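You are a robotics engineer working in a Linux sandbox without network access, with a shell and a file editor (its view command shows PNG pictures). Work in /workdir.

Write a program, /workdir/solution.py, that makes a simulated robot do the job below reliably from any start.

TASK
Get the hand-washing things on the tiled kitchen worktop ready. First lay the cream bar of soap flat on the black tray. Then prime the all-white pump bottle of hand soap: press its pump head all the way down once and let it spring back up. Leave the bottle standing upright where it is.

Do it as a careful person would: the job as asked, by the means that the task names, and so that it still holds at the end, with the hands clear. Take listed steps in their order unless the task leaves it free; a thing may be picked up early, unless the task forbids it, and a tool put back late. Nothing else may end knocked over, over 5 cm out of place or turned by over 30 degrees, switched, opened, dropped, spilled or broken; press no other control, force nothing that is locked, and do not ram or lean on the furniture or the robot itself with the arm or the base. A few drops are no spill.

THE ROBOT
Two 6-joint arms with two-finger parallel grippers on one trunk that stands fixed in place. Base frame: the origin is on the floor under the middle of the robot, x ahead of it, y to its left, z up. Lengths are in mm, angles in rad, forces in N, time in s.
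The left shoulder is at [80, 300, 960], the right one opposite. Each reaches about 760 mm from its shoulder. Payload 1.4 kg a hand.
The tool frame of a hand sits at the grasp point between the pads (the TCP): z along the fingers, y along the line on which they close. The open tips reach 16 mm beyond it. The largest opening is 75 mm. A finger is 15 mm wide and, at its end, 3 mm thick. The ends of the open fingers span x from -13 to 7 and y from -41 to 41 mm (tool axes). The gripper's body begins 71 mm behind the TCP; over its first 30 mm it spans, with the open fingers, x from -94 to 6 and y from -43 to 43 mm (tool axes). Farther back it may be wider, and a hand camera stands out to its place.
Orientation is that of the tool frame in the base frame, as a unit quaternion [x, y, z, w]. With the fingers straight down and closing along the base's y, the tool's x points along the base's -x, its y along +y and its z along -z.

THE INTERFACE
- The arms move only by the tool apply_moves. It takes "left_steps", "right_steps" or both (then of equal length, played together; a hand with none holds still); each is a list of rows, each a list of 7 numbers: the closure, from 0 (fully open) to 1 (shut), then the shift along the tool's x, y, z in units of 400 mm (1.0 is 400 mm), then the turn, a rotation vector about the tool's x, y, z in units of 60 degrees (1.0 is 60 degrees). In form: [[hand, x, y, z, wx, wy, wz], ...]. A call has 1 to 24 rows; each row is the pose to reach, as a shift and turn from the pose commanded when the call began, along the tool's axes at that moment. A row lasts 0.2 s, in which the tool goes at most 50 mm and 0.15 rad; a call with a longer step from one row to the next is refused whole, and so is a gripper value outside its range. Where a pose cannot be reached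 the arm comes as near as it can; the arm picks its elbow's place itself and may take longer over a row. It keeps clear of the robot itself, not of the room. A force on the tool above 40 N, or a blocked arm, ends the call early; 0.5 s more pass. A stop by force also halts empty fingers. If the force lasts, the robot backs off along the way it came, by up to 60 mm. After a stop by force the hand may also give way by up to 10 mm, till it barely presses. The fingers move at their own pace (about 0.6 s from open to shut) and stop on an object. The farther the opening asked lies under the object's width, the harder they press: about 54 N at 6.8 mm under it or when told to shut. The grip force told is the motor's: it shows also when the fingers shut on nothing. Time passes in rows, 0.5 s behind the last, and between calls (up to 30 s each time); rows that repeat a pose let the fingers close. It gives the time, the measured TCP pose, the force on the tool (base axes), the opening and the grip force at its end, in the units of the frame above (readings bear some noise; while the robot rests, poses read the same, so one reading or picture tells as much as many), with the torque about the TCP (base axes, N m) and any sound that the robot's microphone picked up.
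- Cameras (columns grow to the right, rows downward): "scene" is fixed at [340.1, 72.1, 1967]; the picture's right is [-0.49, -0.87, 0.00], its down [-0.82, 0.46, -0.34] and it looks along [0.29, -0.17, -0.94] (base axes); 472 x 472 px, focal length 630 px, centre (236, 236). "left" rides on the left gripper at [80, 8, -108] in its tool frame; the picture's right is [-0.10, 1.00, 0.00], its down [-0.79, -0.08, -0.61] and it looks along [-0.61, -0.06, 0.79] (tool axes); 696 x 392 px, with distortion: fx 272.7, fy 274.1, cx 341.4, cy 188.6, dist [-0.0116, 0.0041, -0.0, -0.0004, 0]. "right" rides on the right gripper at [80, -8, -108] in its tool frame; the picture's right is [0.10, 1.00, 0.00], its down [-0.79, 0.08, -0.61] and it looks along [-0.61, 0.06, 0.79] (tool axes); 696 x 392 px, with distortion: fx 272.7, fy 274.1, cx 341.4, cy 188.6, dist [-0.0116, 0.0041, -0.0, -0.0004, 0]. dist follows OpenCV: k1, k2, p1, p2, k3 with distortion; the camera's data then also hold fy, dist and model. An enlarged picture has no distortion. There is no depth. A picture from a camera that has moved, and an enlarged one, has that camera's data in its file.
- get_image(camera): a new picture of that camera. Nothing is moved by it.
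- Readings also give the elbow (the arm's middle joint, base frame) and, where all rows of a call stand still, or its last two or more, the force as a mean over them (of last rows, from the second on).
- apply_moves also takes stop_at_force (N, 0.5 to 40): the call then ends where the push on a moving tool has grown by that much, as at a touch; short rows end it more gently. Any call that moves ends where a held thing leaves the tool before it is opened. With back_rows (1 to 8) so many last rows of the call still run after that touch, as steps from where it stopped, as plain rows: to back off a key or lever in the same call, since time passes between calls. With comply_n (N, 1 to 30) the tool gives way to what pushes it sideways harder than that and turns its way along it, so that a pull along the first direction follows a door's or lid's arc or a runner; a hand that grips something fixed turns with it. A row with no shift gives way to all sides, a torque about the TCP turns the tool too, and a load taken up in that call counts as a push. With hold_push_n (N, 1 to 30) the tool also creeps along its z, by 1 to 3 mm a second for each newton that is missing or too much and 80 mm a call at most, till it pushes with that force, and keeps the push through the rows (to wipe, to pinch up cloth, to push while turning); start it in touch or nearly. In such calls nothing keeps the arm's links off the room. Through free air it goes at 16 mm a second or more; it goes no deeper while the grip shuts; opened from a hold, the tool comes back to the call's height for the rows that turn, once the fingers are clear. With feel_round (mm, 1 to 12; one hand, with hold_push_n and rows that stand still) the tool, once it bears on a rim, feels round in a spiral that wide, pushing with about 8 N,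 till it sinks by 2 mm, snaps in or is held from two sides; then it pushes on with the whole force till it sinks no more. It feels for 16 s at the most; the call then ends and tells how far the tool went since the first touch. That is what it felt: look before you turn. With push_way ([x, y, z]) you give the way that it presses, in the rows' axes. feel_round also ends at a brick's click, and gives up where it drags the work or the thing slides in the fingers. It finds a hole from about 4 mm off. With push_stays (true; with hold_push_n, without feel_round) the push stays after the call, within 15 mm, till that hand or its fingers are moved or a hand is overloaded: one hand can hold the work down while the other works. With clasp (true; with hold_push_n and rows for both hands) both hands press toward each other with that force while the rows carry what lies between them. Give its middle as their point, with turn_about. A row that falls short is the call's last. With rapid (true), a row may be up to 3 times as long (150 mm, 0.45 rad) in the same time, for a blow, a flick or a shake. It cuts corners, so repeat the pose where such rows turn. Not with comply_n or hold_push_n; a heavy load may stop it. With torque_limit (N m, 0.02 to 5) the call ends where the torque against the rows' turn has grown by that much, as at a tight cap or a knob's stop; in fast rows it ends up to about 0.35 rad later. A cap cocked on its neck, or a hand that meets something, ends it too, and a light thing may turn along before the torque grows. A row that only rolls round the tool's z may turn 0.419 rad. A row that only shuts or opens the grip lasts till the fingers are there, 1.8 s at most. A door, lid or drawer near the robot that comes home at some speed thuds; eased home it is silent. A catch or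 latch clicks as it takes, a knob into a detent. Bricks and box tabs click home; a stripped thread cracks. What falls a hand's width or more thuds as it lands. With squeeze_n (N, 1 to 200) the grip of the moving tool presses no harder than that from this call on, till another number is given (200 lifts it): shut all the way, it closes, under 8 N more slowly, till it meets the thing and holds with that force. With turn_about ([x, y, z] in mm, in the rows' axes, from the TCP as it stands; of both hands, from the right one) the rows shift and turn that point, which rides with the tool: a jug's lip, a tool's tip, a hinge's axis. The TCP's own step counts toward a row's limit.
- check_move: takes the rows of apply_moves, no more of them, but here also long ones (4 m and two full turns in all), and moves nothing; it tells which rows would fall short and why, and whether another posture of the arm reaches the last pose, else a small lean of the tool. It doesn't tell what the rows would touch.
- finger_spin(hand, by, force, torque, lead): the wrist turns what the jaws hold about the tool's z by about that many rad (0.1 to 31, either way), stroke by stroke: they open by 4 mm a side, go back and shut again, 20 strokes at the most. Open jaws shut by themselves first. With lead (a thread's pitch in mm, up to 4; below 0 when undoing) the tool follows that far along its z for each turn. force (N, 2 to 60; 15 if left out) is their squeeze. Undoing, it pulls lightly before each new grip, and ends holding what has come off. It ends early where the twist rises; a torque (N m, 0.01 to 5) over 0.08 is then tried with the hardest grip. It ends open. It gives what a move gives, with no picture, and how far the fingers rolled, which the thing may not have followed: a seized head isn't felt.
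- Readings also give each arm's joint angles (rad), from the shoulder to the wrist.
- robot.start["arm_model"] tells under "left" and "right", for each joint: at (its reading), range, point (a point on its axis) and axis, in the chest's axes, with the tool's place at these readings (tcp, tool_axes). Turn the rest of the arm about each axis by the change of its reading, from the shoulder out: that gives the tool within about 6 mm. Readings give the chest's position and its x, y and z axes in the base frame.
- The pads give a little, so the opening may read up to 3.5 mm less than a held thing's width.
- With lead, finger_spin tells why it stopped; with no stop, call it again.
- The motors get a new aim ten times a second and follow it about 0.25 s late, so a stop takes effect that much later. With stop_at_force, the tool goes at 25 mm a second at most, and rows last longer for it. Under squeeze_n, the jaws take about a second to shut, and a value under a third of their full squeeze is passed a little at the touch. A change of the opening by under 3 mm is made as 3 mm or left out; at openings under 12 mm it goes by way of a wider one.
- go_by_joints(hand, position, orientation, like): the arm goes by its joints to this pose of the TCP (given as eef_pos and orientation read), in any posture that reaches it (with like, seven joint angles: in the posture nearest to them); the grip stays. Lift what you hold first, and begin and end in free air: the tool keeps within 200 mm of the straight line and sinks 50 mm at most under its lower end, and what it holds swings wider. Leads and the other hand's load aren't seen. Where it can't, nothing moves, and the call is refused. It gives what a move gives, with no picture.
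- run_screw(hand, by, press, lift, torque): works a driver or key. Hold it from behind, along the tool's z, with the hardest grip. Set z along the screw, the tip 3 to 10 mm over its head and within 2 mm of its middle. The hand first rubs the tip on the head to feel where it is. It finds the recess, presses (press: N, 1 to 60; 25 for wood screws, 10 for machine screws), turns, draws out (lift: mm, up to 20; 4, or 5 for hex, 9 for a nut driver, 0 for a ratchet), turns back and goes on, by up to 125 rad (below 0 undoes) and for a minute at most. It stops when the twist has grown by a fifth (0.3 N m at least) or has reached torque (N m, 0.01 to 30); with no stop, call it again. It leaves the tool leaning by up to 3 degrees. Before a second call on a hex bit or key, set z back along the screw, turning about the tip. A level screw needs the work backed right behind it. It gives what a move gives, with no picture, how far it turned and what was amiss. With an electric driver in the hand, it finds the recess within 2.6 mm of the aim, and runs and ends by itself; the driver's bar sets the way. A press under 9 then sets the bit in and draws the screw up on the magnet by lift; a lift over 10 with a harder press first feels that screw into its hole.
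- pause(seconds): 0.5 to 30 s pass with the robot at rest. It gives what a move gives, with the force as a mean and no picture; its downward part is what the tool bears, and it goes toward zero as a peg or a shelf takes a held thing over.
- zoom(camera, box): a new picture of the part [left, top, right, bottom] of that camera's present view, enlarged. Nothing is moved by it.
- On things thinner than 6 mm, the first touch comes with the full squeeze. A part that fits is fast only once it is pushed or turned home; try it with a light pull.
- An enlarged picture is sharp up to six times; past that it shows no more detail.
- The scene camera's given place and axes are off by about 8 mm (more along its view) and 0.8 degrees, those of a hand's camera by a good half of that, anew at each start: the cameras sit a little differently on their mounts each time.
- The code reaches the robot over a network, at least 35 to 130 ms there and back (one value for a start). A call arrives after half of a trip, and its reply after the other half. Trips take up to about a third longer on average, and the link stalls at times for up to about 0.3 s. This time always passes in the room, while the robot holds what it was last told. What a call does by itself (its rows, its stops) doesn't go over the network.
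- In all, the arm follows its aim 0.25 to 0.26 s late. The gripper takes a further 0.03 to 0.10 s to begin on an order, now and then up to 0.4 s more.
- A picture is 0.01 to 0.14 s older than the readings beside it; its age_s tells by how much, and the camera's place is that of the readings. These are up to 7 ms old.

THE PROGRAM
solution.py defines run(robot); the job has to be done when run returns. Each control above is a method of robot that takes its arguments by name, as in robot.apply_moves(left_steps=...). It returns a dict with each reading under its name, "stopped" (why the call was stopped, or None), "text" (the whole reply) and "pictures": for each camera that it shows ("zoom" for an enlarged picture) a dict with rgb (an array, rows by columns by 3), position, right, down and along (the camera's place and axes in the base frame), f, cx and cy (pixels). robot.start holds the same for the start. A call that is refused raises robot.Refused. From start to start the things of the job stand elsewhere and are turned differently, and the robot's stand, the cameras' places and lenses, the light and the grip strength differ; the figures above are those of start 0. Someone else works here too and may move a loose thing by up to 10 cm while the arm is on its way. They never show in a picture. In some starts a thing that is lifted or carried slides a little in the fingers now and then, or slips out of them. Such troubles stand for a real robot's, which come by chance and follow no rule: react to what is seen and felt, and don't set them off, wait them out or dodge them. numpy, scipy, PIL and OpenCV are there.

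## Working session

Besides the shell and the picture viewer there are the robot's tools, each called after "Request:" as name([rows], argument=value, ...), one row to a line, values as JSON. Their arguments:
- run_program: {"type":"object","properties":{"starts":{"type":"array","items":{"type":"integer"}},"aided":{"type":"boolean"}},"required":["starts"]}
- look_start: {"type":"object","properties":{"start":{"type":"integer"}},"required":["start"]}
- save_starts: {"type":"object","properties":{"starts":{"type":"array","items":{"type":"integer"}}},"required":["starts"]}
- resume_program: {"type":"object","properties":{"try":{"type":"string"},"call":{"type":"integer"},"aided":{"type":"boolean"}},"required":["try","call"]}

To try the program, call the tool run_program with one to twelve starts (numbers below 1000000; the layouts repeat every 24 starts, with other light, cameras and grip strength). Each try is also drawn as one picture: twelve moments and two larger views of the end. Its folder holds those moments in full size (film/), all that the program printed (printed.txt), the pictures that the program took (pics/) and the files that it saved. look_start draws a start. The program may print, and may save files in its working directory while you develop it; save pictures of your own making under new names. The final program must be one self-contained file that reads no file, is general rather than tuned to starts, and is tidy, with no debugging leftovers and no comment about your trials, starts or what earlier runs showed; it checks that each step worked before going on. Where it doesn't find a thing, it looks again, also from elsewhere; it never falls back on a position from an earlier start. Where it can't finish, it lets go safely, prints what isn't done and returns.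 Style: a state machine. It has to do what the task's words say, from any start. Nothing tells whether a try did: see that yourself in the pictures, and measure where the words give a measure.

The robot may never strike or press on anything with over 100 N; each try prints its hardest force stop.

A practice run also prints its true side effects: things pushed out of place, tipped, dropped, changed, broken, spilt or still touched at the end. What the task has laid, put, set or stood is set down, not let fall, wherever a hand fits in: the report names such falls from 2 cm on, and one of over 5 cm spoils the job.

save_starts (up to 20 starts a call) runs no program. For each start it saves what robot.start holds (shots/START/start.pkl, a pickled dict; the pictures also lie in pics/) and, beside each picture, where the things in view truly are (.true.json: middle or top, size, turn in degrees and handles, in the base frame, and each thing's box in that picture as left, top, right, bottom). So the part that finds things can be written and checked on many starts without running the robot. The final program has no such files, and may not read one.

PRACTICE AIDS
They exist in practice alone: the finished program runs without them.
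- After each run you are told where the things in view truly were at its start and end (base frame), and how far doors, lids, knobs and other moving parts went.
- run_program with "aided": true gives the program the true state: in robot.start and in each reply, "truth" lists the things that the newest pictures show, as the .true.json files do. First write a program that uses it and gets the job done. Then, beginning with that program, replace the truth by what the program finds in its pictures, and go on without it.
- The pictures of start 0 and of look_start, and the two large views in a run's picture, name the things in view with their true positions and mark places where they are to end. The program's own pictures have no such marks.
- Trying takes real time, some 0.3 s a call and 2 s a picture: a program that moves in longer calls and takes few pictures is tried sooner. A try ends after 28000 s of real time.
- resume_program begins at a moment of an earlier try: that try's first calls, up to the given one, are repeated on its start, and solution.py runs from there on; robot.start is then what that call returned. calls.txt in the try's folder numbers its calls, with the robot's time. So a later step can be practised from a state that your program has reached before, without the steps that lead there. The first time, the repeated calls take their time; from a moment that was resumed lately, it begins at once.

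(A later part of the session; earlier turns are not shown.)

```bash
cd /workdir; cat parts/p1_base.py parts/p5_plan.py
```

```text
"""Lay the bar of soap flat on the tray, then prime the pump bottle with one full stroke.

Places are kept in the frame of the overhead camera. Each arm is tied to that frame by
finding the worktop's tile pattern in its own camera. Lengths are in mm, angles in rad.
"""
import copy
import itertools
from dataclasses import dataclass

import cv2
import numpy as np
from scipy.optimize import least_squares, minimize
from scipy.spatial.transform import Rotation

DEG = np.pi / 180
UP = np.array([0.0, 0.0, 1.0])

# The worktop and the things on it.
TOP = 880.0
FRONT = 520.0
BACK = 1000.0
SOAP_HALF = np.array([37.5, 24.0])
SOAP_HEIGHT = 24.0
SOAP_CORNER = 10.0
SOAP_WEIGHT = 0.8
TRAY_HALF = np.array([150.0, 100.0])
TRAY_CORNER = 18.0
TRAY_FLOOR = TOP + 5
TRAY_RIM = TOP + 18
TRAY_WALL = 6.0
BOTTLE_HALF = np.array([25.0, 25.0])
BOTTLE_HEIGHT = 120.0
PUMP_HEIGHT = 172.0
PUMP_RADIUS = 11.5
SPOUT = 45.0
PUMP_STROKE = 13.0
HEAD = TRAY_FLOOR + PUMP_HEIGHT
MOVED = 10.0  # a thing seen farther than this from its place has been moved
TOUCH_FORCE = 2.5
PRESS_FORCE = 25.0
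PRESS_OPENING = 8.0

# The arm: links from the shoulder to the wrist, and places in the tool frame.
LINKS = np.array([[0.0, 0.0, 264.0], [-60.0, 0.0, 245.0], [0.0, 0.0, 74.0]])
SHOULDER = np.array([20.0, 0.0, 0.0])
WRIST_TO_TCP = np.array([44.0, 0.0, 166.0])
STIFFNESS = np.array([80e3, 80e3, 80e3, 10e3, 10e3, 10e3])  # N mm / rad
PLAY = np.radians([0.22, 0.87, 0.5, 0.37, 0.2, 0.22])  # how far friction keeps a joint behind its aim
LEAST_BEND = 0.34  # a straighter arm truly reaches no farther, and strays from its readings
SAG = 0.1  # the empty hand hangs as if it bore so many newtons
TIP = np.array([3.0, 0.0, 16.0])
UNDERSIDE = 7.0  # the x of the fingers' flat side
TAPER = 0.17  # the slope of a finger's outer side near its tip
OPENING = 75.0


class Trouble(Exception):
    """A step did not work out."""


class NotInSight(Trouble):
    """A thing was not found."""


class OutOfReach(Trouble):
    """No arm can get at a thing."""


# ---------------------------------------------------------------- geometry

def turn(axis, angle):
    """Rotation matrices about the x (0), y (1) or z (2) axis."""
    angle = np.asarray(angle, float)
    i, j = (axis + 1) % 3, (axis + 2) % 3
    R = np.zeros(angle.shape + (3, 3))
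    R[..., axis, axis] = 1
    R[..., i, i] = R[..., j, j] = np.cos(angle)
    R[..., j, i] = np.sin(angle)
    R[..., i, j] = -np.sin(angle)
    return R


def apply(R, v):
    return np.einsum('...ij,...j->...i', R, v)


def transposed(R):
    return np.swapaxes(R, -1, -2)


def matrix(rotvec):
    rotvec = np.asarray(rotvec, float)
    return Rotation.from_rotvec(rotvec.reshape(-1, 3)).as_matrix().reshape(rotvec.shape + (3,))


def rotvec(R):
    return Rotation.from_matrix(R.reshape(-1, 3, 3)).as_rotvec().reshape(R.shape[:-1])


def attitude(heading, tilt, roll=0.0):
    """Tool axes for fingers that lean by tilt from straight down toward heading."""
    return turn(2, heading) @ turn(1, np.pi - np.asarray(tilt)) @ turn(2, roll)


def level(heading):
    """The level unit vector with this heading."""
    heading = np.asarray(heading, float)
    return np.stack([np.cos(heading), np.sin(heading), 0 * heading], -1)


def half_turns(angle):
    """The angle less whole half turns, between -90 and 90 degrees."""
    return (angle + np.pi / 2) % np.pi - np.pi / 2


def combinations(*values):
    """All combinations of the values, as one flat array for each."""
    return [a.ravel() for a in np.meshgrid(*values, indexing='ij')]


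def local(place, points):
    """Level coordinates of points along and across a thing at place = (x, y, yaw)."""
    place = np.asarray(place, float)
    d = points[..., :2] - place[..., :2]
    c, s = np.cos(place[..., 2]), np.sin(place[..., 2])
    return np.stack([c * d[..., 0] + s * d[..., 1], c * d[..., 1] - s * d[..., 0]], -1)


def placed(place, points):
    """Points given relative to a thing at place = (x, y, yaw), in the base frame."""
    place = np.asarray(place, float)
    return apply(turn(2, place[..., 2]), points) + place * [1, 1, 0]


def outside(uv, half, corner):
    """Signed distance from a rectangle with rounded corners."""
    d = np.abs(uv) - half + corner
    return np.linalg.norm(np.maximum(d, 0), axis=-1) + np.minimum(d.max(-1), 0) - corner


def outline(half, corner, z=0.0, steps=4):
    """Corner points of a level rectangle with rounded corners."""
    arcs = []
    for k, sign in enumerate(([1, 1], [-1, 1], [-1, -1], [1, -1])):
        arc = corner * level((k + np.linspace(0, 1, steps)) * np.pi / 2)
        arcs.append(arc + np.r_[(half - corner) * sign, z])
    return np.concatenate(arcs)


class Kinematics:
    """Closed-form model of one arm; all joint angles are zero when it points straight up."""
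    JOINTS = [0, 1, 3, 4, 5, 6]
    ZERO = np.array([0, 0, 0, 0, np.pi / 2, 0])
    STRAIGHT = np.arctan2(-LINKS[1, 0], LINKS[1, 2])

    def __init__(self, start, hand):
        model = start['arm_model'][hand]
        mirror = np.sign(model['axis'][0][2])
        self.sign = np.array([mirror, 1, 1, 1, mirror, mirror])
        self.base = np.r_[model['point'][0][:2], model['point'][1][2]] + start['chest position']
        ends = [self.angles(end) for end in np.transpose(model['range'])]
        self.low, self.high = np.min(ends, 0), np.max(ends, 0)
        self.low[2] = self.STRAIGHT + LEAST_BEND

    def angles(self, readings):
        return (np.asarray(readings)[self.JOINTS] - self.ZERO) * self.sign

    def chain(self, q):
        """Tool place and axes, and a point on each joint's axis with its direction."""
        yaw = turn(2, q[..., 0])
        points = [np.broadcast_to(self.base, q.shape[:-1] + (3,)), self.base + yaw @ SHOULDER]
        for link, pitch in zip(LINKS, np.moveaxis(np.cumsum(q[..., 1:4], -1), -1, 0)):
            frame = yaw @ turn(1, pitch)
            points.append(points[-1] + frame @ link)
        R = frame @ turn(0, q[..., 4]) @ turn(2, q[..., 5])
        axes = [yaw[..., 2]] + 3 * [yaw[..., 1]] + [frame[..., 0], R[..., 2]]
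        return points[-1] + R @ WRIST_TO_TCP, R, np.stack(points + points[-1:], -2), np.stack(axes, -2)

    def forward(self, q):
        return self.chain(q)[:2]

    def jacobian(self, q, point=np.zeros(3)):
        p, R, points, axes = self.chain(q)
        lever = (p + apply(R, point))[..., None, :] - points
        return transposed(np.concatenate([np.cross(axes, lever), axes], -1))

    def inverse(self, p, R):
        """Joint angles for a tool pose, with the elbow up; straight where it is too far."""
        wrist = p - R @ WRIST_TO_TCP - self.base
        yaw = np.arctan2(wrist[..., 1], wrist[..., 0])
        M = turn(2, -yaw) @ R
        pitch = np.arctan2(M[..., 0, 2], M[..., 2, 2]) % (2 * np.pi)
        swing = -np.arcsin(np.clip(M[..., 1, 2], -1, 1))
        roll = np.arctan2(M[..., 1, 0], M[..., 1, 1])
        out = np.hypot(wrist[..., 0], wrist[..., 1]) - SHOULDER[0] - LINKS[2, 2] * np.sin(pitch)
        rise = wrist[..., 2] - LINKS[2, 2] * np.cos(pitch)
        upper, fore = np.linalg.norm(LINKS[:2], axis=1)
        bend = np.arccos(np.clip((out ** 2 + rise ** 2 - upper ** 2 - fore ** 2) / (2 * upper * fore), -1, 1))
        shoulder = np.arctan2(out, rise) - np.arctan2(fore * np.sin(bend), upper + fore * np.cos(bend))
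        elbow = bend + self.STRAIGHT
        return np.stack([yaw, shoulder, elbow, pitch - shoulder - elbow, swing, roll], -1)

    def bent(self, q):
        """The posture with the elbow kept from straight and the hand's height and attitude as they are."""
        return q + np.multiply.outer(np.maximum(self.low[2] - q[..., 2], 0), [0, -0.49, 1, -0.51, 0, 0])

    def give(self, q, force, point=TIP):
        """How far the soft joints' aims have to lead for this point of the hand to push upward with this force."""
        return self.jacobian(q, point)[..., 2, :] * np.asarray(force)[..., None] / STIFFNESS

    def slack(self, q):
        """How far the joints are from their limits."""
        return np.minimum(q - self.low, self.high - q).min(-1)

    def bearing(self, p):
        return np.arctan2(p[..., 1] - self.base[1], p[..., 0] - self.base[0])

    def distance(self, p):
        return np.linalg.norm(p[..., :2] - self.base[:2], axis=-1)


# ---------------------------------------------------------------- keeping clear

def both(a, b):
    """Signed distance from a solid bounded by two distances that stand square to each other."""
    return np.hypot(np.maximum(a, 0), np.maximum(b, 0)) + np.minimum(np.maximum(a, b), 0)


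@dataclass
class Layout:
    """Where the things are, each as (x, y, yaw), and the height of what the soap lies on."""
    tray: np.ndarray
    bottle: np.ndarray
    soap: np.ndarray = None
    soap_base: float = TOP

    def off_tray(self, points):
        return outside(local(self.tray, points), TRAY_HALF, TRAY_CORNER)

    def off_bottle(self, points):
        return outside(local(self.bottle, points), BOTTLE_HALF, 7)

    def gap(self, points, touching=()):
        """How far these points are from all things but those named, less a margin for each."""
        z = points[..., 2]
        tray, axis = self.off_tray(points), np.linalg.norm(points[..., :2] - self.bottle[:2], axis=-1)
        gaps = {'top': both(FRONT - 20 - points[..., 0], z - TOP) - 1,
                'floor': both(tray, z - TRAY_FLOOR) - 1,
                'rim': both(np.abs(tray + 3) - 3, z - TRAY_RIM) - 2,
                'bottle': both(self.off_bottle(points), z - TRAY_FLOOR - BOTTLE_HEIGHT - 10) - 10,
                'pump': both(axis - SPOUT - 4, np.abs(z - HEAD + 15) - 15) - 8}
        if self.soap is not None:
            gaps['soap'] = both(outside(local(self.soap, points), SOAP_HALF - 9, 1),
                                np.abs(z - self.soap_base - SOAP_HEIGHT / 2) - 3) - 9 - 4
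        return np.min([gap for name, gap in gaps.items() if name not in touching], 0)

    def clearance(self, arm, poses, balls, touching=()):
        """The least gap of the hand and the forearm in each of these poses."""
        p, R, joints, _ = arm.kinematics.chain(arm.joints(poses))
        shares = np.linspace(0.4, 1, 4)[:, None]
        forearm = joints[..., 2:3, :] * (1 - shares) + joints[..., 3:4, :] * shares
        centres = np.concatenate([p[..., None, :] + balls[:, :3] @ transposed(R), forearm], -2) + arm.base_offset()
        return (self.gap(centres, touching) - np.r_[balls[:, 3], np.full(4, FOREARM_RADIUS)]).min(-1)


def soap_outline(places):
    corners = outline(SOAP_HALF, SOAP_CORNER, steps=3)
    return placed(np.asarray(places)[..., None, :], np.r_[corners, (corners[2::3] + np.roll(corners[::3], -1, 0)) / 2])


def strain(arm, poses):
    """A cost for poses near the end of the arm's reach; infinite beyond it."""
    slack = arm.kinematics.slack(arm.joints(poses))
    return np.where(slack > 0.04, 14 * np.maximum(0.24 - slack, 0), np.inf)


def cheapest(costs, further, batch=100):
    """The index and total of the least cost, with further(indices) added to it; or (None, inf)."""
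    order = np.argsort(costs)[:np.isfinite(costs).sum()]
    best, least = None, np.inf
    for first in range(0, len(order), batch):
        indices = order[first:first + batch]
        if costs[indices[0]] >= least:
            break
        totals = costs[indices] + further(indices)
        if totals.min() < least:
            best, least = indices[totals.argmin()], totals.min()
    return best, least


def crowding(clearance, wanted):
    return np.where(clearance >= 0, 3 * np.maximum(1 - clearance / wanted, 0), np.inf)


LOW_THINGS = ['top', 'floor', 'rim', 'soap']
SWINGS = np.radians([0, -4, 4])
DISTANCES = np.arange(780, 399, -20)
CARRY_DISTANCES = np.r_[780:560:-20, 560:399:-10]
SAFE_FRONT = FRONT + 30  # soap that slips from the fingers behind this line stays on the worktop
PASSING = 100.0  # how far before the bottle's axis the fingers carry the soap past it


def brink(x):
    """A cost for carrying the soap this near the worktop's front edge."""
    return np.clip(SAFE_FRONT - x, 0, 60) ** 2 / 45


def withdrawn(arm, poses, distance, swing=0.0):
    """The poses drawn in toward the shoulder to at most this distance, and swung round it."""
    bearing = arm.kinematics.bearing(poses) + swing
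    points = np.minimum(arm.kinematics.distance(poses), distance)[..., None] * level(bearing)
    return poses_at(points + arm.kinematics.base * [1, 1, 0] + poses[..., :3] * UP,
                    poses[..., 3] + swing, poses[..., 4], poses[..., 5])


def way_out(arm, layout, poses, balls):
    """The gap to the bottle in the best lane by which the hand can be drawn in from each of these poses."""
    lanes = withdrawn(arm, poses[:, None, None], DISTANCES, SWINGS[:, None])
    return layout.clearance(arm, lanes, balls, LOW_THINGS).min(-1).max(-1)


def find_route(arm, layout, goal, hold=None):
    """Poses that lead the hand to the goal round the bottle; with the soap, low and over the worktop."""
    start, balls = arm.pose(), hand_balls(arm.opening) if hold is None else hold.balls(arm.opening)
    distance, rise, along_edge, first, last = combinations(
        *((CARRY_DISTANCES, [0], [0, 1]) if hold else (DISTANCES, [0, 25, 60, 120], [0])), SWINGS, SWINGS)

    def lane(end, swing):
        limit = distance / np.where(along_edge, np.cos(arm.kinematics.bearing(end) + swing), 1)
        return [withdrawn(arm, raised(end, rise), reach, swing) for reach in (np.inf, limit)]

    routes = np.stack(np.broadcast_arrays(start, *lane(start, first), *lane(goal, last)[::-1], goal), 1)
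    least_gap = min(layout.clearance(arm, np.array([start, goal]), balls, LOW_THINGS).min(), 0) - 1

    def further(k):
        poses = np.array([line(route, 14) for route in routes[k]])
        apart = np.min([np.linalg.norm(poses[..., :3] - end[:3], axis=-1) for end in (start, goal)], 0)
        beside = layout.clearance(arm, poses, balls, LOW_THINGS)
        gaps = beside if hold else layout.clearance(arm, poses, balls)
        costs = np.maximum(np.minimum(0.5 * apart, 15 if hold else 30) - gaps, 0).max(1)
        if hold:
            over_tray = np.clip(-layout.off_tray(poses) / 20, 0, 1)
            costs += (brink(poses[..., 0]) * (1 - over_tray)).max(1)
        stretched = (arm.kinematics.slack(arm.joints(poses)) < 0) & (apart > 20)
        return np.where((beside < least_gap).any(1), np.inf, costs + 30 * stretched.any(1))

    best, _ = cheapest(np.linalg.norm(np.diff(routes[..., :3], axis=1), axis=-1).sum(1) / 100, further, 40)
    if best is None:
        raise Trouble(f'there is no way for the {arm.hand} arm')
    return routes[best, 1:]


# ---------------------------------------------------------------- planning the moves

LOOKOUT_BOXES = [[left, 0, left + 300, 170] for left in (60, 198, 336)]


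def plan_lookouts(arm):
    """Poses before the worktop's edge from which the hand's camera looks over it, under the fingers."""
    tips = [[FRONT - 50, y * np.sign(arm.kinematics.base[1]), TOP + 190] for y in (220, 80)]
    return poses_at(np.array(tips), arm.kinematics.bearing(np.array(tips)), 32 * DEG)


def plan_survey(arm, layout, tiles):
    """Poses well clear of everything from which the hand's camera sees many tiles, the best first."""
    bearing, distance, tilt = combinations(np.arange(-45, 46, 5) * DEG, np.arange(500, 621, 20), np.radians([25, 35]))
    tips = arm.kinematics.base * [1, 1, 0] + distance[:, None] * level(bearing) + (TOP + 75) * UP
    poses = poses_at(tips, bearing, tilt)
    poses = poses[(strain(arm, poses) == 0) & (layout.clearance(arm, poses, hand_balls(OPENING)) > 45)]
    points = tiles.points[::12, ::12].reshape(-1, 3)
    points = points[tiles.room(points) > 15]
    counts = []
    for p, R in zip(*tool_frame(poses)):
        view = arm.first_view.moved(p + R @ arm.camera_place, R @ arm.first_view.R)
        counts.append(tiles.in_sight(view, points).sum())
    return poses[np.argsort(counts)[::-1]]


@dataclass
class Hold:
    """How the soap is held: the fingers' tilt, and their tips' place along it and above its underside."""
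    tilt: float
    along: float
    cost: float
    height: float = 5.0

    def poses(self, places, base, skew=0.0, lean=0.0):
        """The poses that hold the soap at these places; their yaw points away from the arm."""
        tips = placed(places, np.array([self.along, 0, self.height])) + np.multiply.outer(base, UP)
        return poses_at(tips, places[..., 2] + skew, self.tilt + lean)

    def balls(self, opening):
        """The hand with the soap in it."""
        soap = np.transpose(combinations([-25, 0, 25], [-12, 12], [12])) - [self.along, 0, self.height]
        return np.r_[hand_balls(opening), np.c_[soap @ attitude(0, self.tilt) + TIP, np.full(6, 13)]]


HOLDS = [Hold(36 * DEG, -3, 0), Hold(28 * DEG, -3, 0), Hold(42 * DEG, -4, 0.5), Hold(20 * DEG, -2, 1),
         Hold(46 * DEG, -8, 2), Hold(48 * DEG, -14, 4), Hold(49 * DEG, -19, 7)]


def drawn_back(poses, distance):
    """The poses drawn back along the fingers."""
    back = -distance * tool_frame(poses)[1][..., 2]
    return poses + np.concatenate([back, 0 * back], -1)


def plan_grasp(arm, layout, hold):
    """The pose in which this arm takes the soap with this hold, and its cost."""
    bearing = arm.kinematics.bearing(layout.soap)
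    skew, rise = combinations(np.radians([0, -6, 6, -12, 12]), [0, 3, 6, 10, 14])
    place = np.r_[layout.soap[:2], bearing + half_turns(layout.soap[2] - bearing)]
    poses = hold.poses(np.tile(place, (len(skew), 1)), layout.soap_base + rise, skew)
    balls = hand_balls(OPENING)

    def further(k):
        gaps = [layout.clearance(arm, drawn_back(poses[k], back), balls, ['soap']) for back in (0, 20, 50)]
        lane = way_out(arm, layout, raised(poses[k], 30), hold.balls(OPENING))
        return crowding(np.min(gaps, 0), 1) + crowding(lane, 8)

    costs = hold.cost + (skew / (7 * DEG)) ** 2 + rise + strain(arm, poses)
    on_rim = np.ptp(np.sign(layout.off_tray(soap_outline(place)) + 3)) > 0
    best, cost = cheapest(np.where(on_rim | (rise <= 3), costs, np.inf), further)
    return (None if best is None else poses[best]), cost


def plan_put(arm, layout, hold, places, base, costs):
    """The best of these places to lay the held soap down at: the pose, the place and the cost."""
    options = [(0, 0), (0, 3), (4, 0), (4, 4), (7, 5), (9, 9)]
    lean, rise = np.repeat(options, len(places), 0).T
    places, costs = np.tile(places, (len(options), 1)), np.tile(costs, len(options))
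    poses = hold.poses(places, base + rise, lean=lean * DEG)
    opening = 2 * SOAP_HALF[1] + LEEWAY - 1

    def further(k):
        gaps = [layout.clearance(arm, moved, hand_balls(opening), ['soap', 'floor'])
                for moved in (poses[k], raised(poses[k], 30), drawn_back(poses[k], 50))]
        costs = crowding(np.min(gaps, 0), 3)
        free = np.isfinite(costs)
        costs[free] += crowding(way_out(arm, layout, raised(poses[k][free], 30), hold.balls(opening)), 8)
        return costs

    best, cost = cheapest(costs + 0.7 * lean + 0.5 * rise + strain(arm, raised(poses, 10)), further)
    return (None, None, cost) if best is None else (poses[best], places[best], cost)


def places_before(arm, points, turns):
    """Soap places at these points, turned by each of these angles from the arm's bearing."""
    yaws = arm.kinematics.bearing(points)[:, None] + turns
    return np.c_[np.repeat(points[:, :2], len(turns), 0), yaws.ravel()]


def plan_put_on_tray(arm, layout, hold):
    """A place clear of the rim and the bottle, to which the soap need not be carried along the worktop's edge."""
    points = placed(layout.tray, np.transpose(combinations(np.arange(-117, 118, 6), np.arange(-66, 67, 4), [0])))
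    places = places_before(arm, points[arm.kinematics.distance(points) < 750], np.arange(-40, 41, 10) * DEG)
    edges = soap_outline(places)
    inside = -layout.off_tray(edges).max(-1, initial=-np.inf) - TRAY_WALL
    apart = layout.off_bottle(edges).min(-1, initial=np.inf)
    costs = np.maximum(20 - inside, 0) ** 2 / 25 + np.maximum(40 - apart, 0) ** 2 / 130
    costs += np.linalg.norm(places[:, :2] - layout.soap[:2], axis=1) / 200
    bearing = arm.kinematics.bearing
    past_bottle = (bearing(places) > bearing(layout.bottle)) != (bearing(layout.soap) > bearing(layout.bottle))
    costs += past_bottle * brink(layout.bottle[0] - PASSING)
    usable = (inside > 2) & (apart > 6)
    return plan_put(arm, layout, hold, places[usable], TRAY_FLOOR, costs[usable])


class Handiness:
    """Judges how well the soap lies for being taken: in mm beyond an easy reach, so less is better."""
    TURNS = np.arange(0, 91, 5) * DEG

    def __init__(self, arms, layout, tiles):
        self.arms, self.layout, self.tiles = arms, layout, tiles
        tray_costs = [min(hold.cost + plan_put_on_tray(arm, layout, hold)[2] for hold in HOLDS[2::2]) for arm in arms]
        if not np.isfinite(min(tray_costs)):
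            raise OutOfReach('no place on the tray is within reach')
        self.placers = [arm for arm, cost in zip(arms, tray_costs) if cost <= min(tray_costs) + 6]
        kinematics, distances = arms[0].kinematics, np.arange(350, 760, 2.0)
        turns, distance = np.meshgrid(self.TURNS, distances, indexing='ij')
        places = np.dstack([kinematics.base[0] + distance, kinematics.base[1] + 0 * distance, turns])
        slack = kinematics.slack(kinematics.inverse(*tool_frame(HOLDS[4].poses(places, TOP))))
        self.reach = np.where(slack > 0.1, distance, distances[0]).max(1)

    def overreach(self, arm, places):
        """How far the soap lies beyond where this arm takes it easily, turned as it is."""
        turned = np.abs(half_turns(places[..., 2] - arm.kinematics.bearing(places)))
        return arm.kinematics.distance(places) - np.interp(turned, self.TURNS, self.reach)

    def hindrance(self, arm, places):
        """How much the tray is in the way of the hand, which lies low on the arm's side of the soap."""
        hand = places - 110 * level(arm.kinematics.bearing(places))
        return np.clip(70 - self.layout.off_tray(hand), 0, 60) * np.clip(self.overreach(arm, places) / 80, 0.2, 1)

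    def room(self, places):
        """How far the soap lies from the tray and from the ends of the tiles."""
        edges = soap_outline(places)
        return np.minimum(self.tiles.room(edges), self.layout.off_tray(edges)).min(-1)

    def __call__(self, places, arms):
        costs = [np.maximum(self.overreach(arm, places), -35) + self.hindrance(arm, places)
                 + 12 * (arm not in self.placers) for arm in arms]
        beside_tray = self.layout.off_tray(soap_outline(places)).min(-1)
        return np.min(costs, 0) + np.maximum(25 - beside_tray, 0)


def plan_put_on_tiles(arm, layout, hold, handiness):
    """A place on the tiles from which an arm that reaches the tray can take the soap."""
    points = np.transpose(combinations(np.arange(FRONT + 30, 700, 10), np.arange(-330, 330, 10), [0]))
    places = places_before(arm, points, np.arange(-60, 61, 10) * DEG)
    room = handiness.room(places)
    places, room = places[room > 8], room[room > 8]
    costs = (handiness(places, handiness.placers) + 35) / 5 + np.maximum(25 - room, 0) / 5
    costs += np.linalg.norm(places[:, :2] - layout.soap[:2], axis=1) / 200
    return plan_put(arm, layout, hold, places, TOP, costs)


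DRAG_FORCE = 4.5
DRAG_FRICTION = 1.3
DRAG_LENGTHS = np.arange(20, 161, 10.0)


def top_edges(soap):
    """Points along the four rounded edges of the soap's top, the headings they face, and their way to a corner."""
    half = SOAP_HALF - 7.5
    sides = [(k * np.pi / 2, half[k % 2], along, half[1 - k % 2] - abs(along)) for k in range(4)
             for along in np.linspace(-1, 1, 17 if k % 2 else 7) * (half[1 - k % 2] - 4)]
    facing, out, along, to_corner = np.transpose(sides)
    points = apply(turn(2, facing), np.c_[out, along, np.full(len(out), TOP + SOAP_HEIGHT)])
    return placed(soap, points), facing + soap[2], to_corner


def hooks(arm, layout):
    """Poses with the lower of the shut fingers sloping down over a far edge of the soap.

    Gives the poses, the points of the edge, the headings in which those face, and costs.
    """
    points, facings, to_corner = top_edges(layout.soap)
    edge, swing, tilt, roll, beyond = combinations(range(len(points)), np.arange(-35, 36, 5) * DEG,
                                                   np.arange(54, 77, 2) * DEG, np.radians([-84, 84]), [16, 11, 7, 4])
    heading = arm.kinematics.bearing(layout.soap) + swing
    contact = np.c_[np.full(len(edge), UNDERSIDE), -np.sign(roll) * (1.4 + TAPER * beyond), TIP[2] - beyond]
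    poses = poses_at(points[edge] + apply(attitude(heading, tilt, roll), TIP - contact), heading, tilt, roll)
    across = np.cos(facings[edge] - heading)
    slope = (np.pi / 2 - tilt - TAPER) / np.maximum(across, 0.3)
    costs = (np.maximum(0.33 - slope, 0) / 0.06) ** 2 + ((16 - beyond) / 3) ** 2 + 6 * (1 - across) + strain(arm, poses)
    costs += np.maximum(7 - to_corner[edge], 0) ** 2
    usable = (across > 0.35) & np.isfinite(costs)
    return poses[usable], points[edge][usable], facings[edge][usable], costs[usable]


def plan_drag(arm, layout, handiness):
    """The drag that leaves the soap handiest: first pose, last pose and cost."""
    soap, balls = layout.soap, hand_balls(0)
    poses, points, facings, costs = hooks(arm, layout)
    usable = layout.clearance(arm, raised(poses, -3), balls, ['soap']) >= 0
    poses, points, facings, costs = poses[usable], points[usable], facings[usable], costs[usable]
    headings = np.arange(0, 360, 10) * DEG
    shifts = DRAG_LENGTHS[:, None] * level(headings)[:, None]
    cramped = np.maximum.accumulate(np.maximum(min(handiness.room(soap) - 1, 10) - handiness.room(soap + shifts), 0), 1)
    outcomes = handiness(soap + shifts, handiness.arms) + 10 * cramped + 0.06 * DRAG_LENGTHS
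    outcomes[outcomes > max(handiness(soap, handiness.arms) - 5, 30)] = np.inf
    slant = np.abs((headings - facings[:, None]) % (2 * np.pi) - np.pi)
    aside = local(np.c_[np.tile(soap[:2], (len(headings), 1)), headings], points[:, None])[..., 1]
    costs = np.where(slant < 36 * DEG, costs[:, None] + (slant / (12 * DEG)) ** 2 + (aside / 8) ** 2, np.inf)
    costs = 2 * costs[..., None] + outcomes

    def ends(k):
        hook, heading, length = np.unravel_index(k, costs.shape)
        return poses[hook], poses[hook] + np.pad(shifts[heading, length], [(0, 0)] * np.ndim(k) + [(0, 3)])

    def further(k):
        first, last = ends(k)
        way = first + np.multiply.outer(np.linspace(0, 1, 7), last - first)
        costs = 2 * crowding(layout.clearance(arm, raised(way, -3), balls, ['soap']).min(0), 6)
        costs += np.where(np.isfinite(strain(arm, way)).all(0), 0, np.inf)
        free = np.isfinite(costs)
        for end in first[free], last[free]:
            costs[free] += crowding(way_out(arm, layout, raised(end, 20), balls), 8)
        return costs

    best, cost = cheapest(costs.ravel(), further, 300)
    return (None, None, cost) if best is None else (*ends(best), cost)


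def steady_force(arm, q, contact):
    """The force that the soft wrist can keep up on the pump; one that stays farther from its aim counts as blocked."""
    per_newton = np.abs(arm.kinematics.give(q, 1.0, contact)[..., 3])
    return np.minimum(PRESS_FORCE, np.interp(per_newton, [0.016, 0.025], [0.38, 0.42]) / per_newton)


def plan_press(arm, layout, head):
    """The pose with the fingers lying flat across the pump head, and its cost.

    The nearer the wrist is to the pump, the harder the hand can press; so the fingers reach
    well past the head, and come from the side if the arm is long enough for that.
    """
    swing, tilt, beyond = combinations(np.arange(-55, 56, 5), np.arange(88, 97, 2), np.arange(0, 39, 2))
    contact = np.c_[np.full(len(tilt), UNDERSIDE), 0 * tilt, TIP[2] - beyond]
    heading = arm.kinematics.bearing(head) + swing * DEG
    poses = poses_at(head + apply(attitude(heading, tilt * DEG), TIP - contact), heading, tilt * DEG)
    poses = raised(poses, PUMP_RADIUS * np.abs(tilt - 90) * DEG)
    weak = (PRESS_FORCE - steady_force(arm, arm.joints(poses), contact)) ** 2 / 7
    costs = weak + (swing / 50) ** 2 + ((tilt - 88) / 6) ** 2 + ((beyond - 30) / 16) ** 2
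    costs += strain(arm, raised(poses, 8))
    balls = hand_balls(PRESS_OPENING)

    def further(k):
        stops = raised(poses[k], -PUMP_STROKE), raised(drawn_back(poses[k], 110), 15)
        gaps = [layout.clearance(arm, stop, balls, ['pump']) for stop in stops]
        return crowding(np.min(gaps, 0), 15) + strain(arm, stops[1])

    best, cost = cheapest(costs, further)
    return (None if best is None else poses[best]), cost
```

```bash
cd /workdir; cat parts/p6_job.py
```

```text
# ---------------------------------------------------------------- looking from above

class Overhead:
    """The fixed camera over the worktop."""

    def __init__(self, robot):
        self.robot = robot
        self.correction = np.zeros(3)
        self.given = View(robot.start['pictures']['scene'])

    def corrected(self, picture):
        view = View(picture)
        return view.moved(view.p + self.correction, view.R)

    def whole(self):
        return self.corrected(self.robot.get_image(camera='scene')['pictures']['scene'])

    def around(self, point, reach):
        """An enlarged view of all within this reach of the point."""
        half = reach * self.given.scale(point)
        middle = np.clip(self.given.project(point - self.correction), half, self.given.size - half)
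        box = np.r_[middle - half, middle + half].tolist()
        return self.corrected(self.robot.zoom(camera='scene', box=box)['pictures']['zoom'])

    def sweep(self, shift=0.0):
        """Enlarged views that together cover the worktop before the robot."""
        return [self.around(np.array([x + shift, y + shift, TOP]), 160) for x in (620, 820) for y in (-270, -30, 210)]

    def closer(self, view, point, reach, balls=NO_BALLS):
        """The best view of a point that this view shows: an enlarged one, if it is from this camera."""
        return self.around(point, reach).behind(balls) if np.allclose(view.R, self.given.R) else view

    def find_distance(self, others):
        """Correct the camera's place along its view by the size at which it sees the tray."""
        place = self.find_tray([self.whole(), *others])
        _, height, _ = fit_tray(self.around(np.r_[place[:2], TOP], 200), place, rise=15)
        self.correction += self.given.R[:, 2] * (height - TOP) / -self.given.R[2, 2]

    def find_tray(self, views, balls=NO_BALLS):
        for view in views:
            place, _, merit = max((fit_tray(view, guess) for _, guess in tray_places(view)), key=lambda fit: fit[2])
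            if merit > 0.4:
                return fit_tray(self.closer(view, np.r_[place[:2], TOP + 40], 190, balls), place)[0]
        raise NotInSight('the tray is not in sight')

    def find_bottle(self, views, tray, balls):
        for view in views:
            fits = []
            for _, guess in bottle_places(self.closer(view, np.r_[tray[:2], TOP + 60], 240, balls), tray):
                near = self.closer(view, np.r_[guess[:2], TOP + 90], 90, balls)
                place, merit = fit_bottle(near, tray, guess)
                note('bottle', place, merit, share_in_sight(near, BOTTLE_SHAPE, place, TRAY_FLOOR))
                if share_in_sight(near, BOTTLE_SHAPE, place, TRAY_FLOOR) > 0.35:
                    fits.append((merit, place))
            merit, place = max(fits, key=lambda fit: fit[0], default=(0, None))
            if merit > 0.66:
                return place
        raise NotInSight('no upright bottle is in sight')

    def find_things(self, others=(), balls=NO_BALLS):
        """The tray's and the bottle's places, from above, where these balls hide a part, or in other views."""
        views = [self.whole().behind(balls), *others]
        tray = self.find_tray(views, balls)
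        return tray, self.find_bottle(views, tray, balls)

    def confirms(self, layout, balls):
        """Whether the tray and the bottle are still in their places, as far as they can be seen."""
        view = self.around(np.r_[layout.tray[:2], TOP + 40], 190).behind(balls)
        tray, _, merit = fit_tray(view, layout.tray)
        note('watch', tray - layout.tray, merit, share_in_sight(view, TRAY_SHAPE, layout.tray, TOP))
        if merit < 0.4 or shift(tray, layout.tray) > MOVED:
            return False
        share = share_in_sight(view, BOTTLE_SHAPE, layout.bottle, TRAY_FLOOR)
        bottle, merit = fit_bottle(view, layout.tray, layout.bottle)
        note('     ', bottle - layout.bottle, merit, share)
        return share < 0.25 or merit > 0.5 and shift(bottle, layout.bottle, 0) < MOVED

    def find_soap(self, layout, tiles, views, guesses=()):
        """The soap's place and the height of what it lies on, or None."""
        def base(place):
            return TRAY_FLOOR if layout.off_tray(place) < 0 else TOP

        def possible(place, view):
            lies = layout.off_tray(place) < 10 or tiles.room(place[None])[0] > 0
            return lies and layout.off_bottle(place) > 20 and view.scale(np.r_[place[:2], TOP]) > 0.8

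        bottle = np.array([[*layout.bottle[:2], TRAY_FLOOR + z, 34] for z in range(20, 161, 20)])
        found = [(score, place, view) for view in views for score, place in soap_places(view) if possible(place, view)]
        found = sorted(found, key=lambda f: -f[0])[:6] + [(0, guess, views[0].behind(bottle)) for guess in guesses]
        fits = [(*fit_soap(view, place, base(place)), view) for _, place, view in found]
        fits = [(place, merit, view) for place, merit, view in fits if merit > 0.2 and possible(place, view)]
        for place, _, view in sorted(fits, key=lambda fit: -fit[1])[:2]:
            view = self.closer(view, np.r_[place[:2], TOP + 12], 80, bottle)
            place, merit = fit_soap(view, place, base(place), shift=3)
            share = share_in_sight(view, SOAP_SHAPE, place, base(place))
            note('found', place, merit, share)
            if merit > 0.42 + 0.2 * (1 - share) and share > 0.4 and possible(place, view):
                return place, base(place)
        return None


class Pump:
    """The middle of the pump head's top, as the pictures from a hand tell it ever better."""

    def __init__(self, bottle):
        self.head, self.doubt = np.r_[bottle[:2], HEAD], np.diag([5.0, 5.0, 12.0]) ** 2
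        self.yaw, self.contact = bottle[2], None

    def direction(self, view):
        seen, merit = fit_pump(view, self.head, self.yaw)
        note('pump', seen - self.head, merit)
        if merit < 0.33:
            raise Trouble('the pump head is not where it was')
        return (seen - view.p) / np.linalg.norm(seen - view.p)

    def sight(self, view):
        """Draw the estimate toward the line of sight; a wide miss puts the earlier sightings in doubt."""
        ray = self.direction(view)
        across = np.eye(3) - np.outer(ray, ray)
        miss = across @ (view.p - self.head)
        doubt = self.doubt + (2 + max(np.linalg.norm(miss) - 4, 0) ** 2) * np.eye(3)
        self.doubt = np.linalg.inv(np.linalg.inv(doubt) + across)
        self.head = self.head + self.doubt @ miss

    def under_fingers(self, arm):
        """Where the head lies under the fingers that rest on it, in the tool frame."""
        p, R = arm.calibration.frame(arm.q)
        ray = self.direction(arm.picture()) @ R
        self.contact = arm.camera_place + ray * (UNDERSIDE - arm.camera_place[0]) / min(ray[0], -0.1)
        self.head = p + R @ self.contact + UP
        return self.contact


# ---------------------------------------------------------------- the job

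MOST_STEPS = 160
MOST_TROUBLES = 20


def note(*a):
    pass


def shift(place, former, radius=100):
    """How far a thing has moved, counting its turn at this radius."""
    return np.linalg.norm(place[:2] - former[:2]) + radius * abs(half_turns(place[2] - former[2]))


class Job:
    """The state machine: each state is a method that gives the next state."""

    def __init__(self, robot):
        self.robot = robot
        self.arms = [Arm(robot, 'left'), Arm(robot, 'right')]
        self.overhead = Overhead(robot)
        self.tiles = self.layout = self.handiness = None
        self.arm = self.hold = self.pump = self.goal = self.trouble = None
        self.side_views = []
        self.soap_laid = self.pressed = self.primed = False

    def run(self):
        state, steps, troubles = self.prepare, 0, 0
        while state is not None:
            steps += 1
            if steps > MOST_STEPS or troubles > MOST_TROUBLES:
                state = self.give_up
            try:
                state = state()
            except (Trouble, self.robot.Refused, ValueError, cv2.error) as trouble:
                print(f'{state.__name__}: {trouble}')
                self.trouble, troubles = trouble, troubles + (4 if isinstance(trouble, OutOfReach) else 1)
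                state = None if state == self.give_up else self.recover
        if not self.soap_laid:
            print('Not done: the soap is not known to lie flat on the tray.')
        if not self.primed:
            print('Not done: the pump is not known to be primed.')

    # States

    def prepare(self):
        """Take both hands out of the overhead camera's view, and size up their own cameras."""
        rows = [[0, 0, 0, -rise / 400, 0, 0, 0] for rise in (20, 40, 60, 80)]
        self.robot.apply_moves(left_steps=rows, right_steps=rows)
        for arm in self.arms:
            arm.go_home()
            arm.find_fingers()
        return self.survey

    def survey(self):
        """Find the tray, the bottle and the soap, and see what is left to do."""
        overhead, former, others, self.side_views = self.overhead, self.layout, self.side_views, []
        if former is None:
            overhead.find_distance(others)
        layout, found = Layout(*overhead.find_things(others)), None
        if former and shift(layout.tray, former.tray) < MOVED:
            view = overhead.around(np.r_[former.soap[:2], TOP], 130)
            found = overhead.find_soap(layout, self.tiles, [view], [former.soap])
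        if found is None:
            views = overhead.sweep()
            self.tiles = Tiles(views)
            found = (overhead.find_soap(layout, self.tiles, views)
                     or overhead.find_soap(layout, self.tiles, overhead.sweep(50))
                     or overhead.find_soap(layout, self.tiles, others))
        if found is None:
            self.soap_laid = False
            raise NotInSight('the soap is not in sight')
        layout.soap, layout.soap_base = found
        self.layout = layout
        self.soap_laid = layout.off_tray(soap_outline(layout.soap)).max() < -TRAY_WALL + 2
        if not all(arm.calibration.frames for arm in self.arms):
            return self.calibrate
        if not self.soap_laid:
            return self.choose
        return None if self.pressed else self.aim

    def search(self):
        """Look over the worktop with the hands' cameras, from before its edge."""
        self.tiles = Tiles(self.overhead.sweep())
        for arm in self.arms:
            self.arm = arm
            for pose in plan_lookouts(arm):
                arm.move(pose)
                view = self.tiles.locate(arm.past_fingers())
                if view is not None:
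                    self.side_views += [arm.past_fingers(box).moved(view.p, view.R) for box in LOOKOUT_BOXES]
            self.retire()
        return self.survey

    def calibrate(self):
        """Before the arms come near anything, find where their hands truly are."""
        for arm in self.arms:
            if arm.calibration.frames:
                continue
            self.arm, poses = arm, plan_survey(arm, self.layout, self.tiles)
            while len(poses) and len(arm.calibration.frames) < 2:
                self.travel(find_route(arm, self.layout, poses[0]))
                located = arm.look(self.tiles)
                poses = poses[np.abs(poses[:, 3] - poses[0, 3]) > (22 if located else 8) * DEG]
            self.retire()
        if not any(arm.calibration.frames for arm in self.arms):
            raise Trouble("the hands' cameras do not know the tiles again")
        self.arms = [arm for arm in self.arms if arm.calibration.frames]
        return self.survey

    def choose(self):
        """Take the soap to the tray if an arm can; else hand it on, or first drag it within reach."""
        layout = self.layout
        self.handiness = Handiness(self.arms, layout, self.tiles)
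        grasps = [(cost, pose, arm, hold) for arm in self.arms for hold in HOLDS
                  for pose, cost in [plan_grasp(arm, layout, hold)] if pose is not None]
        plans = [(cost + self.plan_delivery(arm, hold)[2], pose, arm, hold) for cost, pose, arm, hold in grasps]
        cost, *plan = min(plans, key=lambda plan: plan[0], default=[np.inf])
        if np.isfinite(cost):
            self.goal, self.arm, self.hold = plan
            return self.pick
        plans = [(*plan_drag(arm, layout, self.handiness), arm) for arm in self.arms]
        first, last, cost, arm = min(plans, key=lambda plan: plan[2])
        if not np.isfinite(cost):
            raise OutOfReach('the soap is out of reach')
        self.goal, self.arm = (first, last), arm
        return self.drag

    def drag(self):
        """Hook a finger over the soap's far edge, and draw the soap along the tiles."""
        arm, (first, last) = self.arm, self.goal
        arm.grip(1)
        self.approach(raised(first, 25))
        self.sight_soap()
        arm.move(raised(first, 10), stride=8)
        arm.settle(raised(first, 10))
        arm.bear_down(first, DRAG_FORCE, stride=6)
        length = np.linalg.norm(last - first)
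        for pose in line([first, last], int(length / 25) + 1):
            arm.bear_down(pose, DRAG_FORCE, stride=6, pull=DRAG_FRICTION * (last - first)[:3] / length)
            note('drag', arm.pose() - pose)
            if arm.pose()[2] < pose[2] - 10:
                raise Trouble('the finger has slipped off the soap')
        arm.move(raised(arm.pose(), 25), stride=8)
        self.retire()
        return self.survey

    def pick(self):
        """Take the soap across its width."""
        arm = self.arm
        arm.grip(0)
        self.approach(drawn_back(self.goal, 50))
        self.sight_soap()
        arm.move(drawn_back(self.goal, 12), self.goal, stride=10)
        arm.settle(self.goal)
        arm.grip(1)
        self.check_hold()
        return self.carry

    def carry(self):
        """Lift the soap just clear of the tray's rim, and bring it over the place for it."""
        arm = self.arm
        lifted = self.lift()
        self.watch()
        self.goal, place, cost = self.plan_delivery(arm, self.hold)
        if not np.isfinite(cost):
            raise Trouble('there is no place for the soap within reach')
        above = np.r_[self.goal[:2], lifted[2], self.goal[3:]]
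        self.travel(find_route(arm, self.layout, above, self.hold), stride=15)
        self.layout.soap = place
        arm.look(self.tiles)
        return self.put

    def put(self):
        """Lower the soap until it rests, and let go."""
        arm, near = self.arm, raised(self.goal, 16)
        self.check_hold()
        arm.move(near, stride=8)
        arm.settle(near)
        self.watch()
        self.check_hold()
        arm.move(raised(self.goal, -13), stride=5)
        note('put', arm.pose() - self.goal)
        arm.let_go()
        arm.move(drawn_back(arm.pose(), 50), stride=10)
        self.retire()
        return self.survey

    def aim(self):
        """Bring the fingers over the pump head, guided by the hand's camera."""
        self.pump = Pump(self.layout.bottle)
        pose, _, arm = min(((*plan_press(arm, self.layout, self.pump.head), arm) for arm in self.arms),
                           key=lambda plan: plan[1])
        if pose is None:
            raise OutOfReach('the pump is out of reach')
        self.arm, self.goal = arm, pose - np.r_[self.pump.head, 0, 0, 0]
        arm.grip(1 - PRESS_OPENING / OPENING)
        self.approach(self.over_pump(110, 22))
        for back, height in (65, 22), (0, 18):
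            arm.move(self.over_pump(back, height), stride=12)
            arm.settle(self.over_pump(back, height), 3)
            self.pump.sight(arm.picture())
        return self.touch

    def touch(self):
        """Rest the fingers lightly on the pump head, and see that they cover it."""
        arm = self.arm
        for _ in range(3):
            arm.move(self.over_pump(0, 6), stride=5)
            arm.bear_down(self.over_pump(0, 0), TOUCH_FORCE, stride=8)
            note('touch', arm.pose() - self.over_pump(0, 0), (arm.q[2] - Kinematics.STRAIGHT) / DEG)
            if arm.pose()[2] < self.over_pump(0, -14)[2]:
                raise Trouble('the fingers have missed the pump head')
            wanted = TIP - self.goal[:3] @ tool_frame(self.goal)[1]
            contact = self.pump.under_fingers(arm)
            note('contact', np.round(contact, 1).tolist(), np.round(wanted, 1).tolist())
            if abs(contact[1]) < 3 and wanted[2] - 14 < contact[2] < min(wanted[2] + 8, TIP[2]):
                return self.press
            arm.move(self.over_pump(0, 10), stride=8)
            arm.settle(self.over_pump(0, 10))
        raise Trouble('the fingers do not come to lie on the pump head')

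    def press(self):
        """Press the pump home and let it rise again, in one stroke that is never repeated.

        Where the wrist cannot keep up the full force, it gives that for a moment at the bottom.
        """
        arm, touch, contact = self.arm, self.arm.pose(), self.pump.contact
        steady = steady_force(arm, arm.q, contact)
        profile = {0: TOUCH_FORCE, 9: steady, 11: steady, 12: min(PRESS_FORCE, 1.5 * steady), 13: steady,
                   24: TOUCH_FORCE}
        forces = np.interp(range(1, 25), list(profile), list(profile.values()))
        sunk = arm.readings(raised(touch, -np.minimum(forces - TOUCH_FORCE, PUMP_STROKE - 1)))
        stopped = arm.send(sunk + arm.kinematics.give(sunk, -forces, contact), rapid=True)
        self.pressed = True
        note('pressed', arm.pose() - touch, forces.max(), stopped, steady)
        if stopped:
            arm.note(self.robot.pause(seconds=1))
        drift = self.pump.under_fingers(arm) - contact
        note('drift', np.round(drift, 1).tolist())
        if abs(arm.pose()[2] - touch[2]) > PUMP_STROKE / 2 or abs(drift[1]) > PUMP_RADIUS:
            raise Trouble('the pump head has not brought the fingers back up')
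        self.primed = True
        arm.rise(raised(touch, 22))
        arm.move(raised(drawn_back(touch, 110), 40), stride=15)
        self.retire()
        return self.survey

    def recover(self):
        """Step back and go on carrying if the soap is still held; else take the hand away and look anew."""
        arm = self.arm
        if arm is not None and arm.holds_soap():
            lifted = self.lift()
            back = np.clip(lifted[0] - FRONT - 30, 0, 60)
            arm.move(withdrawn(arm, lifted, arm.kinematics.distance(lifted) - back), stride=12)
            return self.carry
        self.clear_away()
        return self.search if isinstance(self.trouble, NotInSight) and arm is None else self.survey

    def give_up(self):
        """Set down what is held, and take the hand away."""
        arm = self.arm
        if arm is not None and arm.holds_soap():
            pose = arm.pose()
            arm.move(raised(pose, TOP + self.hold.height - 5 - pose[2]), stride=5)
        self.clear_away()

    # Steps that several states share

    def plan_delivery(self, arm, hold):
        """Where this arm puts the soap: on the tray, or else on the tiles for the other arm."""
        if arm in self.handiness.placers:
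            pose, place, cost = plan_put_on_tray(arm, self.layout, hold)
            if pose is not None:
                return pose, place, cost
        pose, place, cost = plan_put_on_tiles(arm, self.layout, hold, self.handiness)
        return pose, place, cost + 100

    def watch(self):
        """Look past the arm whether someone has moved the tray or the bottle."""
        layout, balls = self.layout, self.arm.balls()
        if self.overhead.confirms(layout, balls):
            return
        tray, bottle = self.overhead.find_things(balls=balls)
        if max(shift(tray, layout.tray), shift(bottle, layout.bottle, 0)) > MOVED:
            layout.tray, layout.bottle = tray, bottle
            raise Trouble('the tray or the bottle has been moved')

    def travel(self, route, stride=30):
        """Go along the route, and watch before each stretch that leads toward the bottle."""
        arm = self.arm
        poses = line([arm.pose(), *route], 16)
        way = np.cumsum(np.linalg.norm(np.diff([arm.pose(), *poses], axis=0)[:, :3], axis=1))
        gaps = self.layout.clearance(arm, poses, hand_balls(arm.opening), LOW_THINGS)
        risky = (gaps < 100) & (np.diff(gaps, prepend=gaps[0]) < 0)
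        first, watched = 0, -np.inf
        for k in np.flatnonzero(risky):
            if way[k] > watched + 80:
                if k > first:
                    arm.move(*poses[first:k], stride=stride)
                self.watch()
                first, watched = k, way[k]
        arm.move(*poses[first:], stride=stride)

    def approach(self, pose):
        self.travel(find_route(self.arm, self.layout, pose))
        self.arm.settle(pose, 3)
        self.watch()

    def lift(self):
        """Raise the held soap just above the tray's rim; gives that pose."""
        arm = self.arm
        lifted = raised(arm.pose(), TRAY_RIM + self.hold.height + 15 - arm.pose()[2])
        arm.rise(lifted)
        arm.settle(lifted, 4)
        self.check_hold()
        return lifted

    def retire(self):
        arm = self.arm
        over_worktop = self.layout is not None and arm.pose()[0] > FRONT - 40
        arm.move(*(find_route(arm, self.layout, arm.home) if over_worktop else [arm.home]))
        arm.go_home()
        self.arm = None

    def clear_away(self):
        """Free the hand from whatever it grips or lies on, and retire it."""
        arm = self.arm
        if arm is not None:
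            arm.note(self.robot.pause(seconds=1))
            arm.let_go()
            arm.rise(raised(arm.pose(), 25))
            self.retire()

    def sight_soap(self):
        """Fix the hand's place by the tiles, and look past the arm whether the soap is still there."""
        layout = self.layout
        self.arm.look(self.tiles)
        view = self.overhead.around(np.r_[layout.soap[:2], TOP + 12], 80).behind(self.arm.balls())
        share = share_in_sight(view, SOAP_SHAPE, layout.soap, layout.soap_base)
        place, merit = fit_soap(view, layout.soap, layout.soap_base, shift=3)
        note('soap', place - layout.soap, merit, share)
        if share > 0.35 and (merit < 0.1 or merit > 0.4 and shift(place, layout.soap, 30) > MOVED):
            raise Trouble('the soap has been moved')

    def over_pump(self, back, height):
        """The pose for pressing, drawn back along the fingers and raised."""
        return raised(drawn_back(self.goal + np.r_[self.pump.head, 0, 0, 0], back), height)

    def check_hold(self):
        if not self.arm.holds_soap():
            raise Trouble(f'the {self.arm.hand} hand does not hold the soap')


def run(robot):
    Job(robot).run()
```

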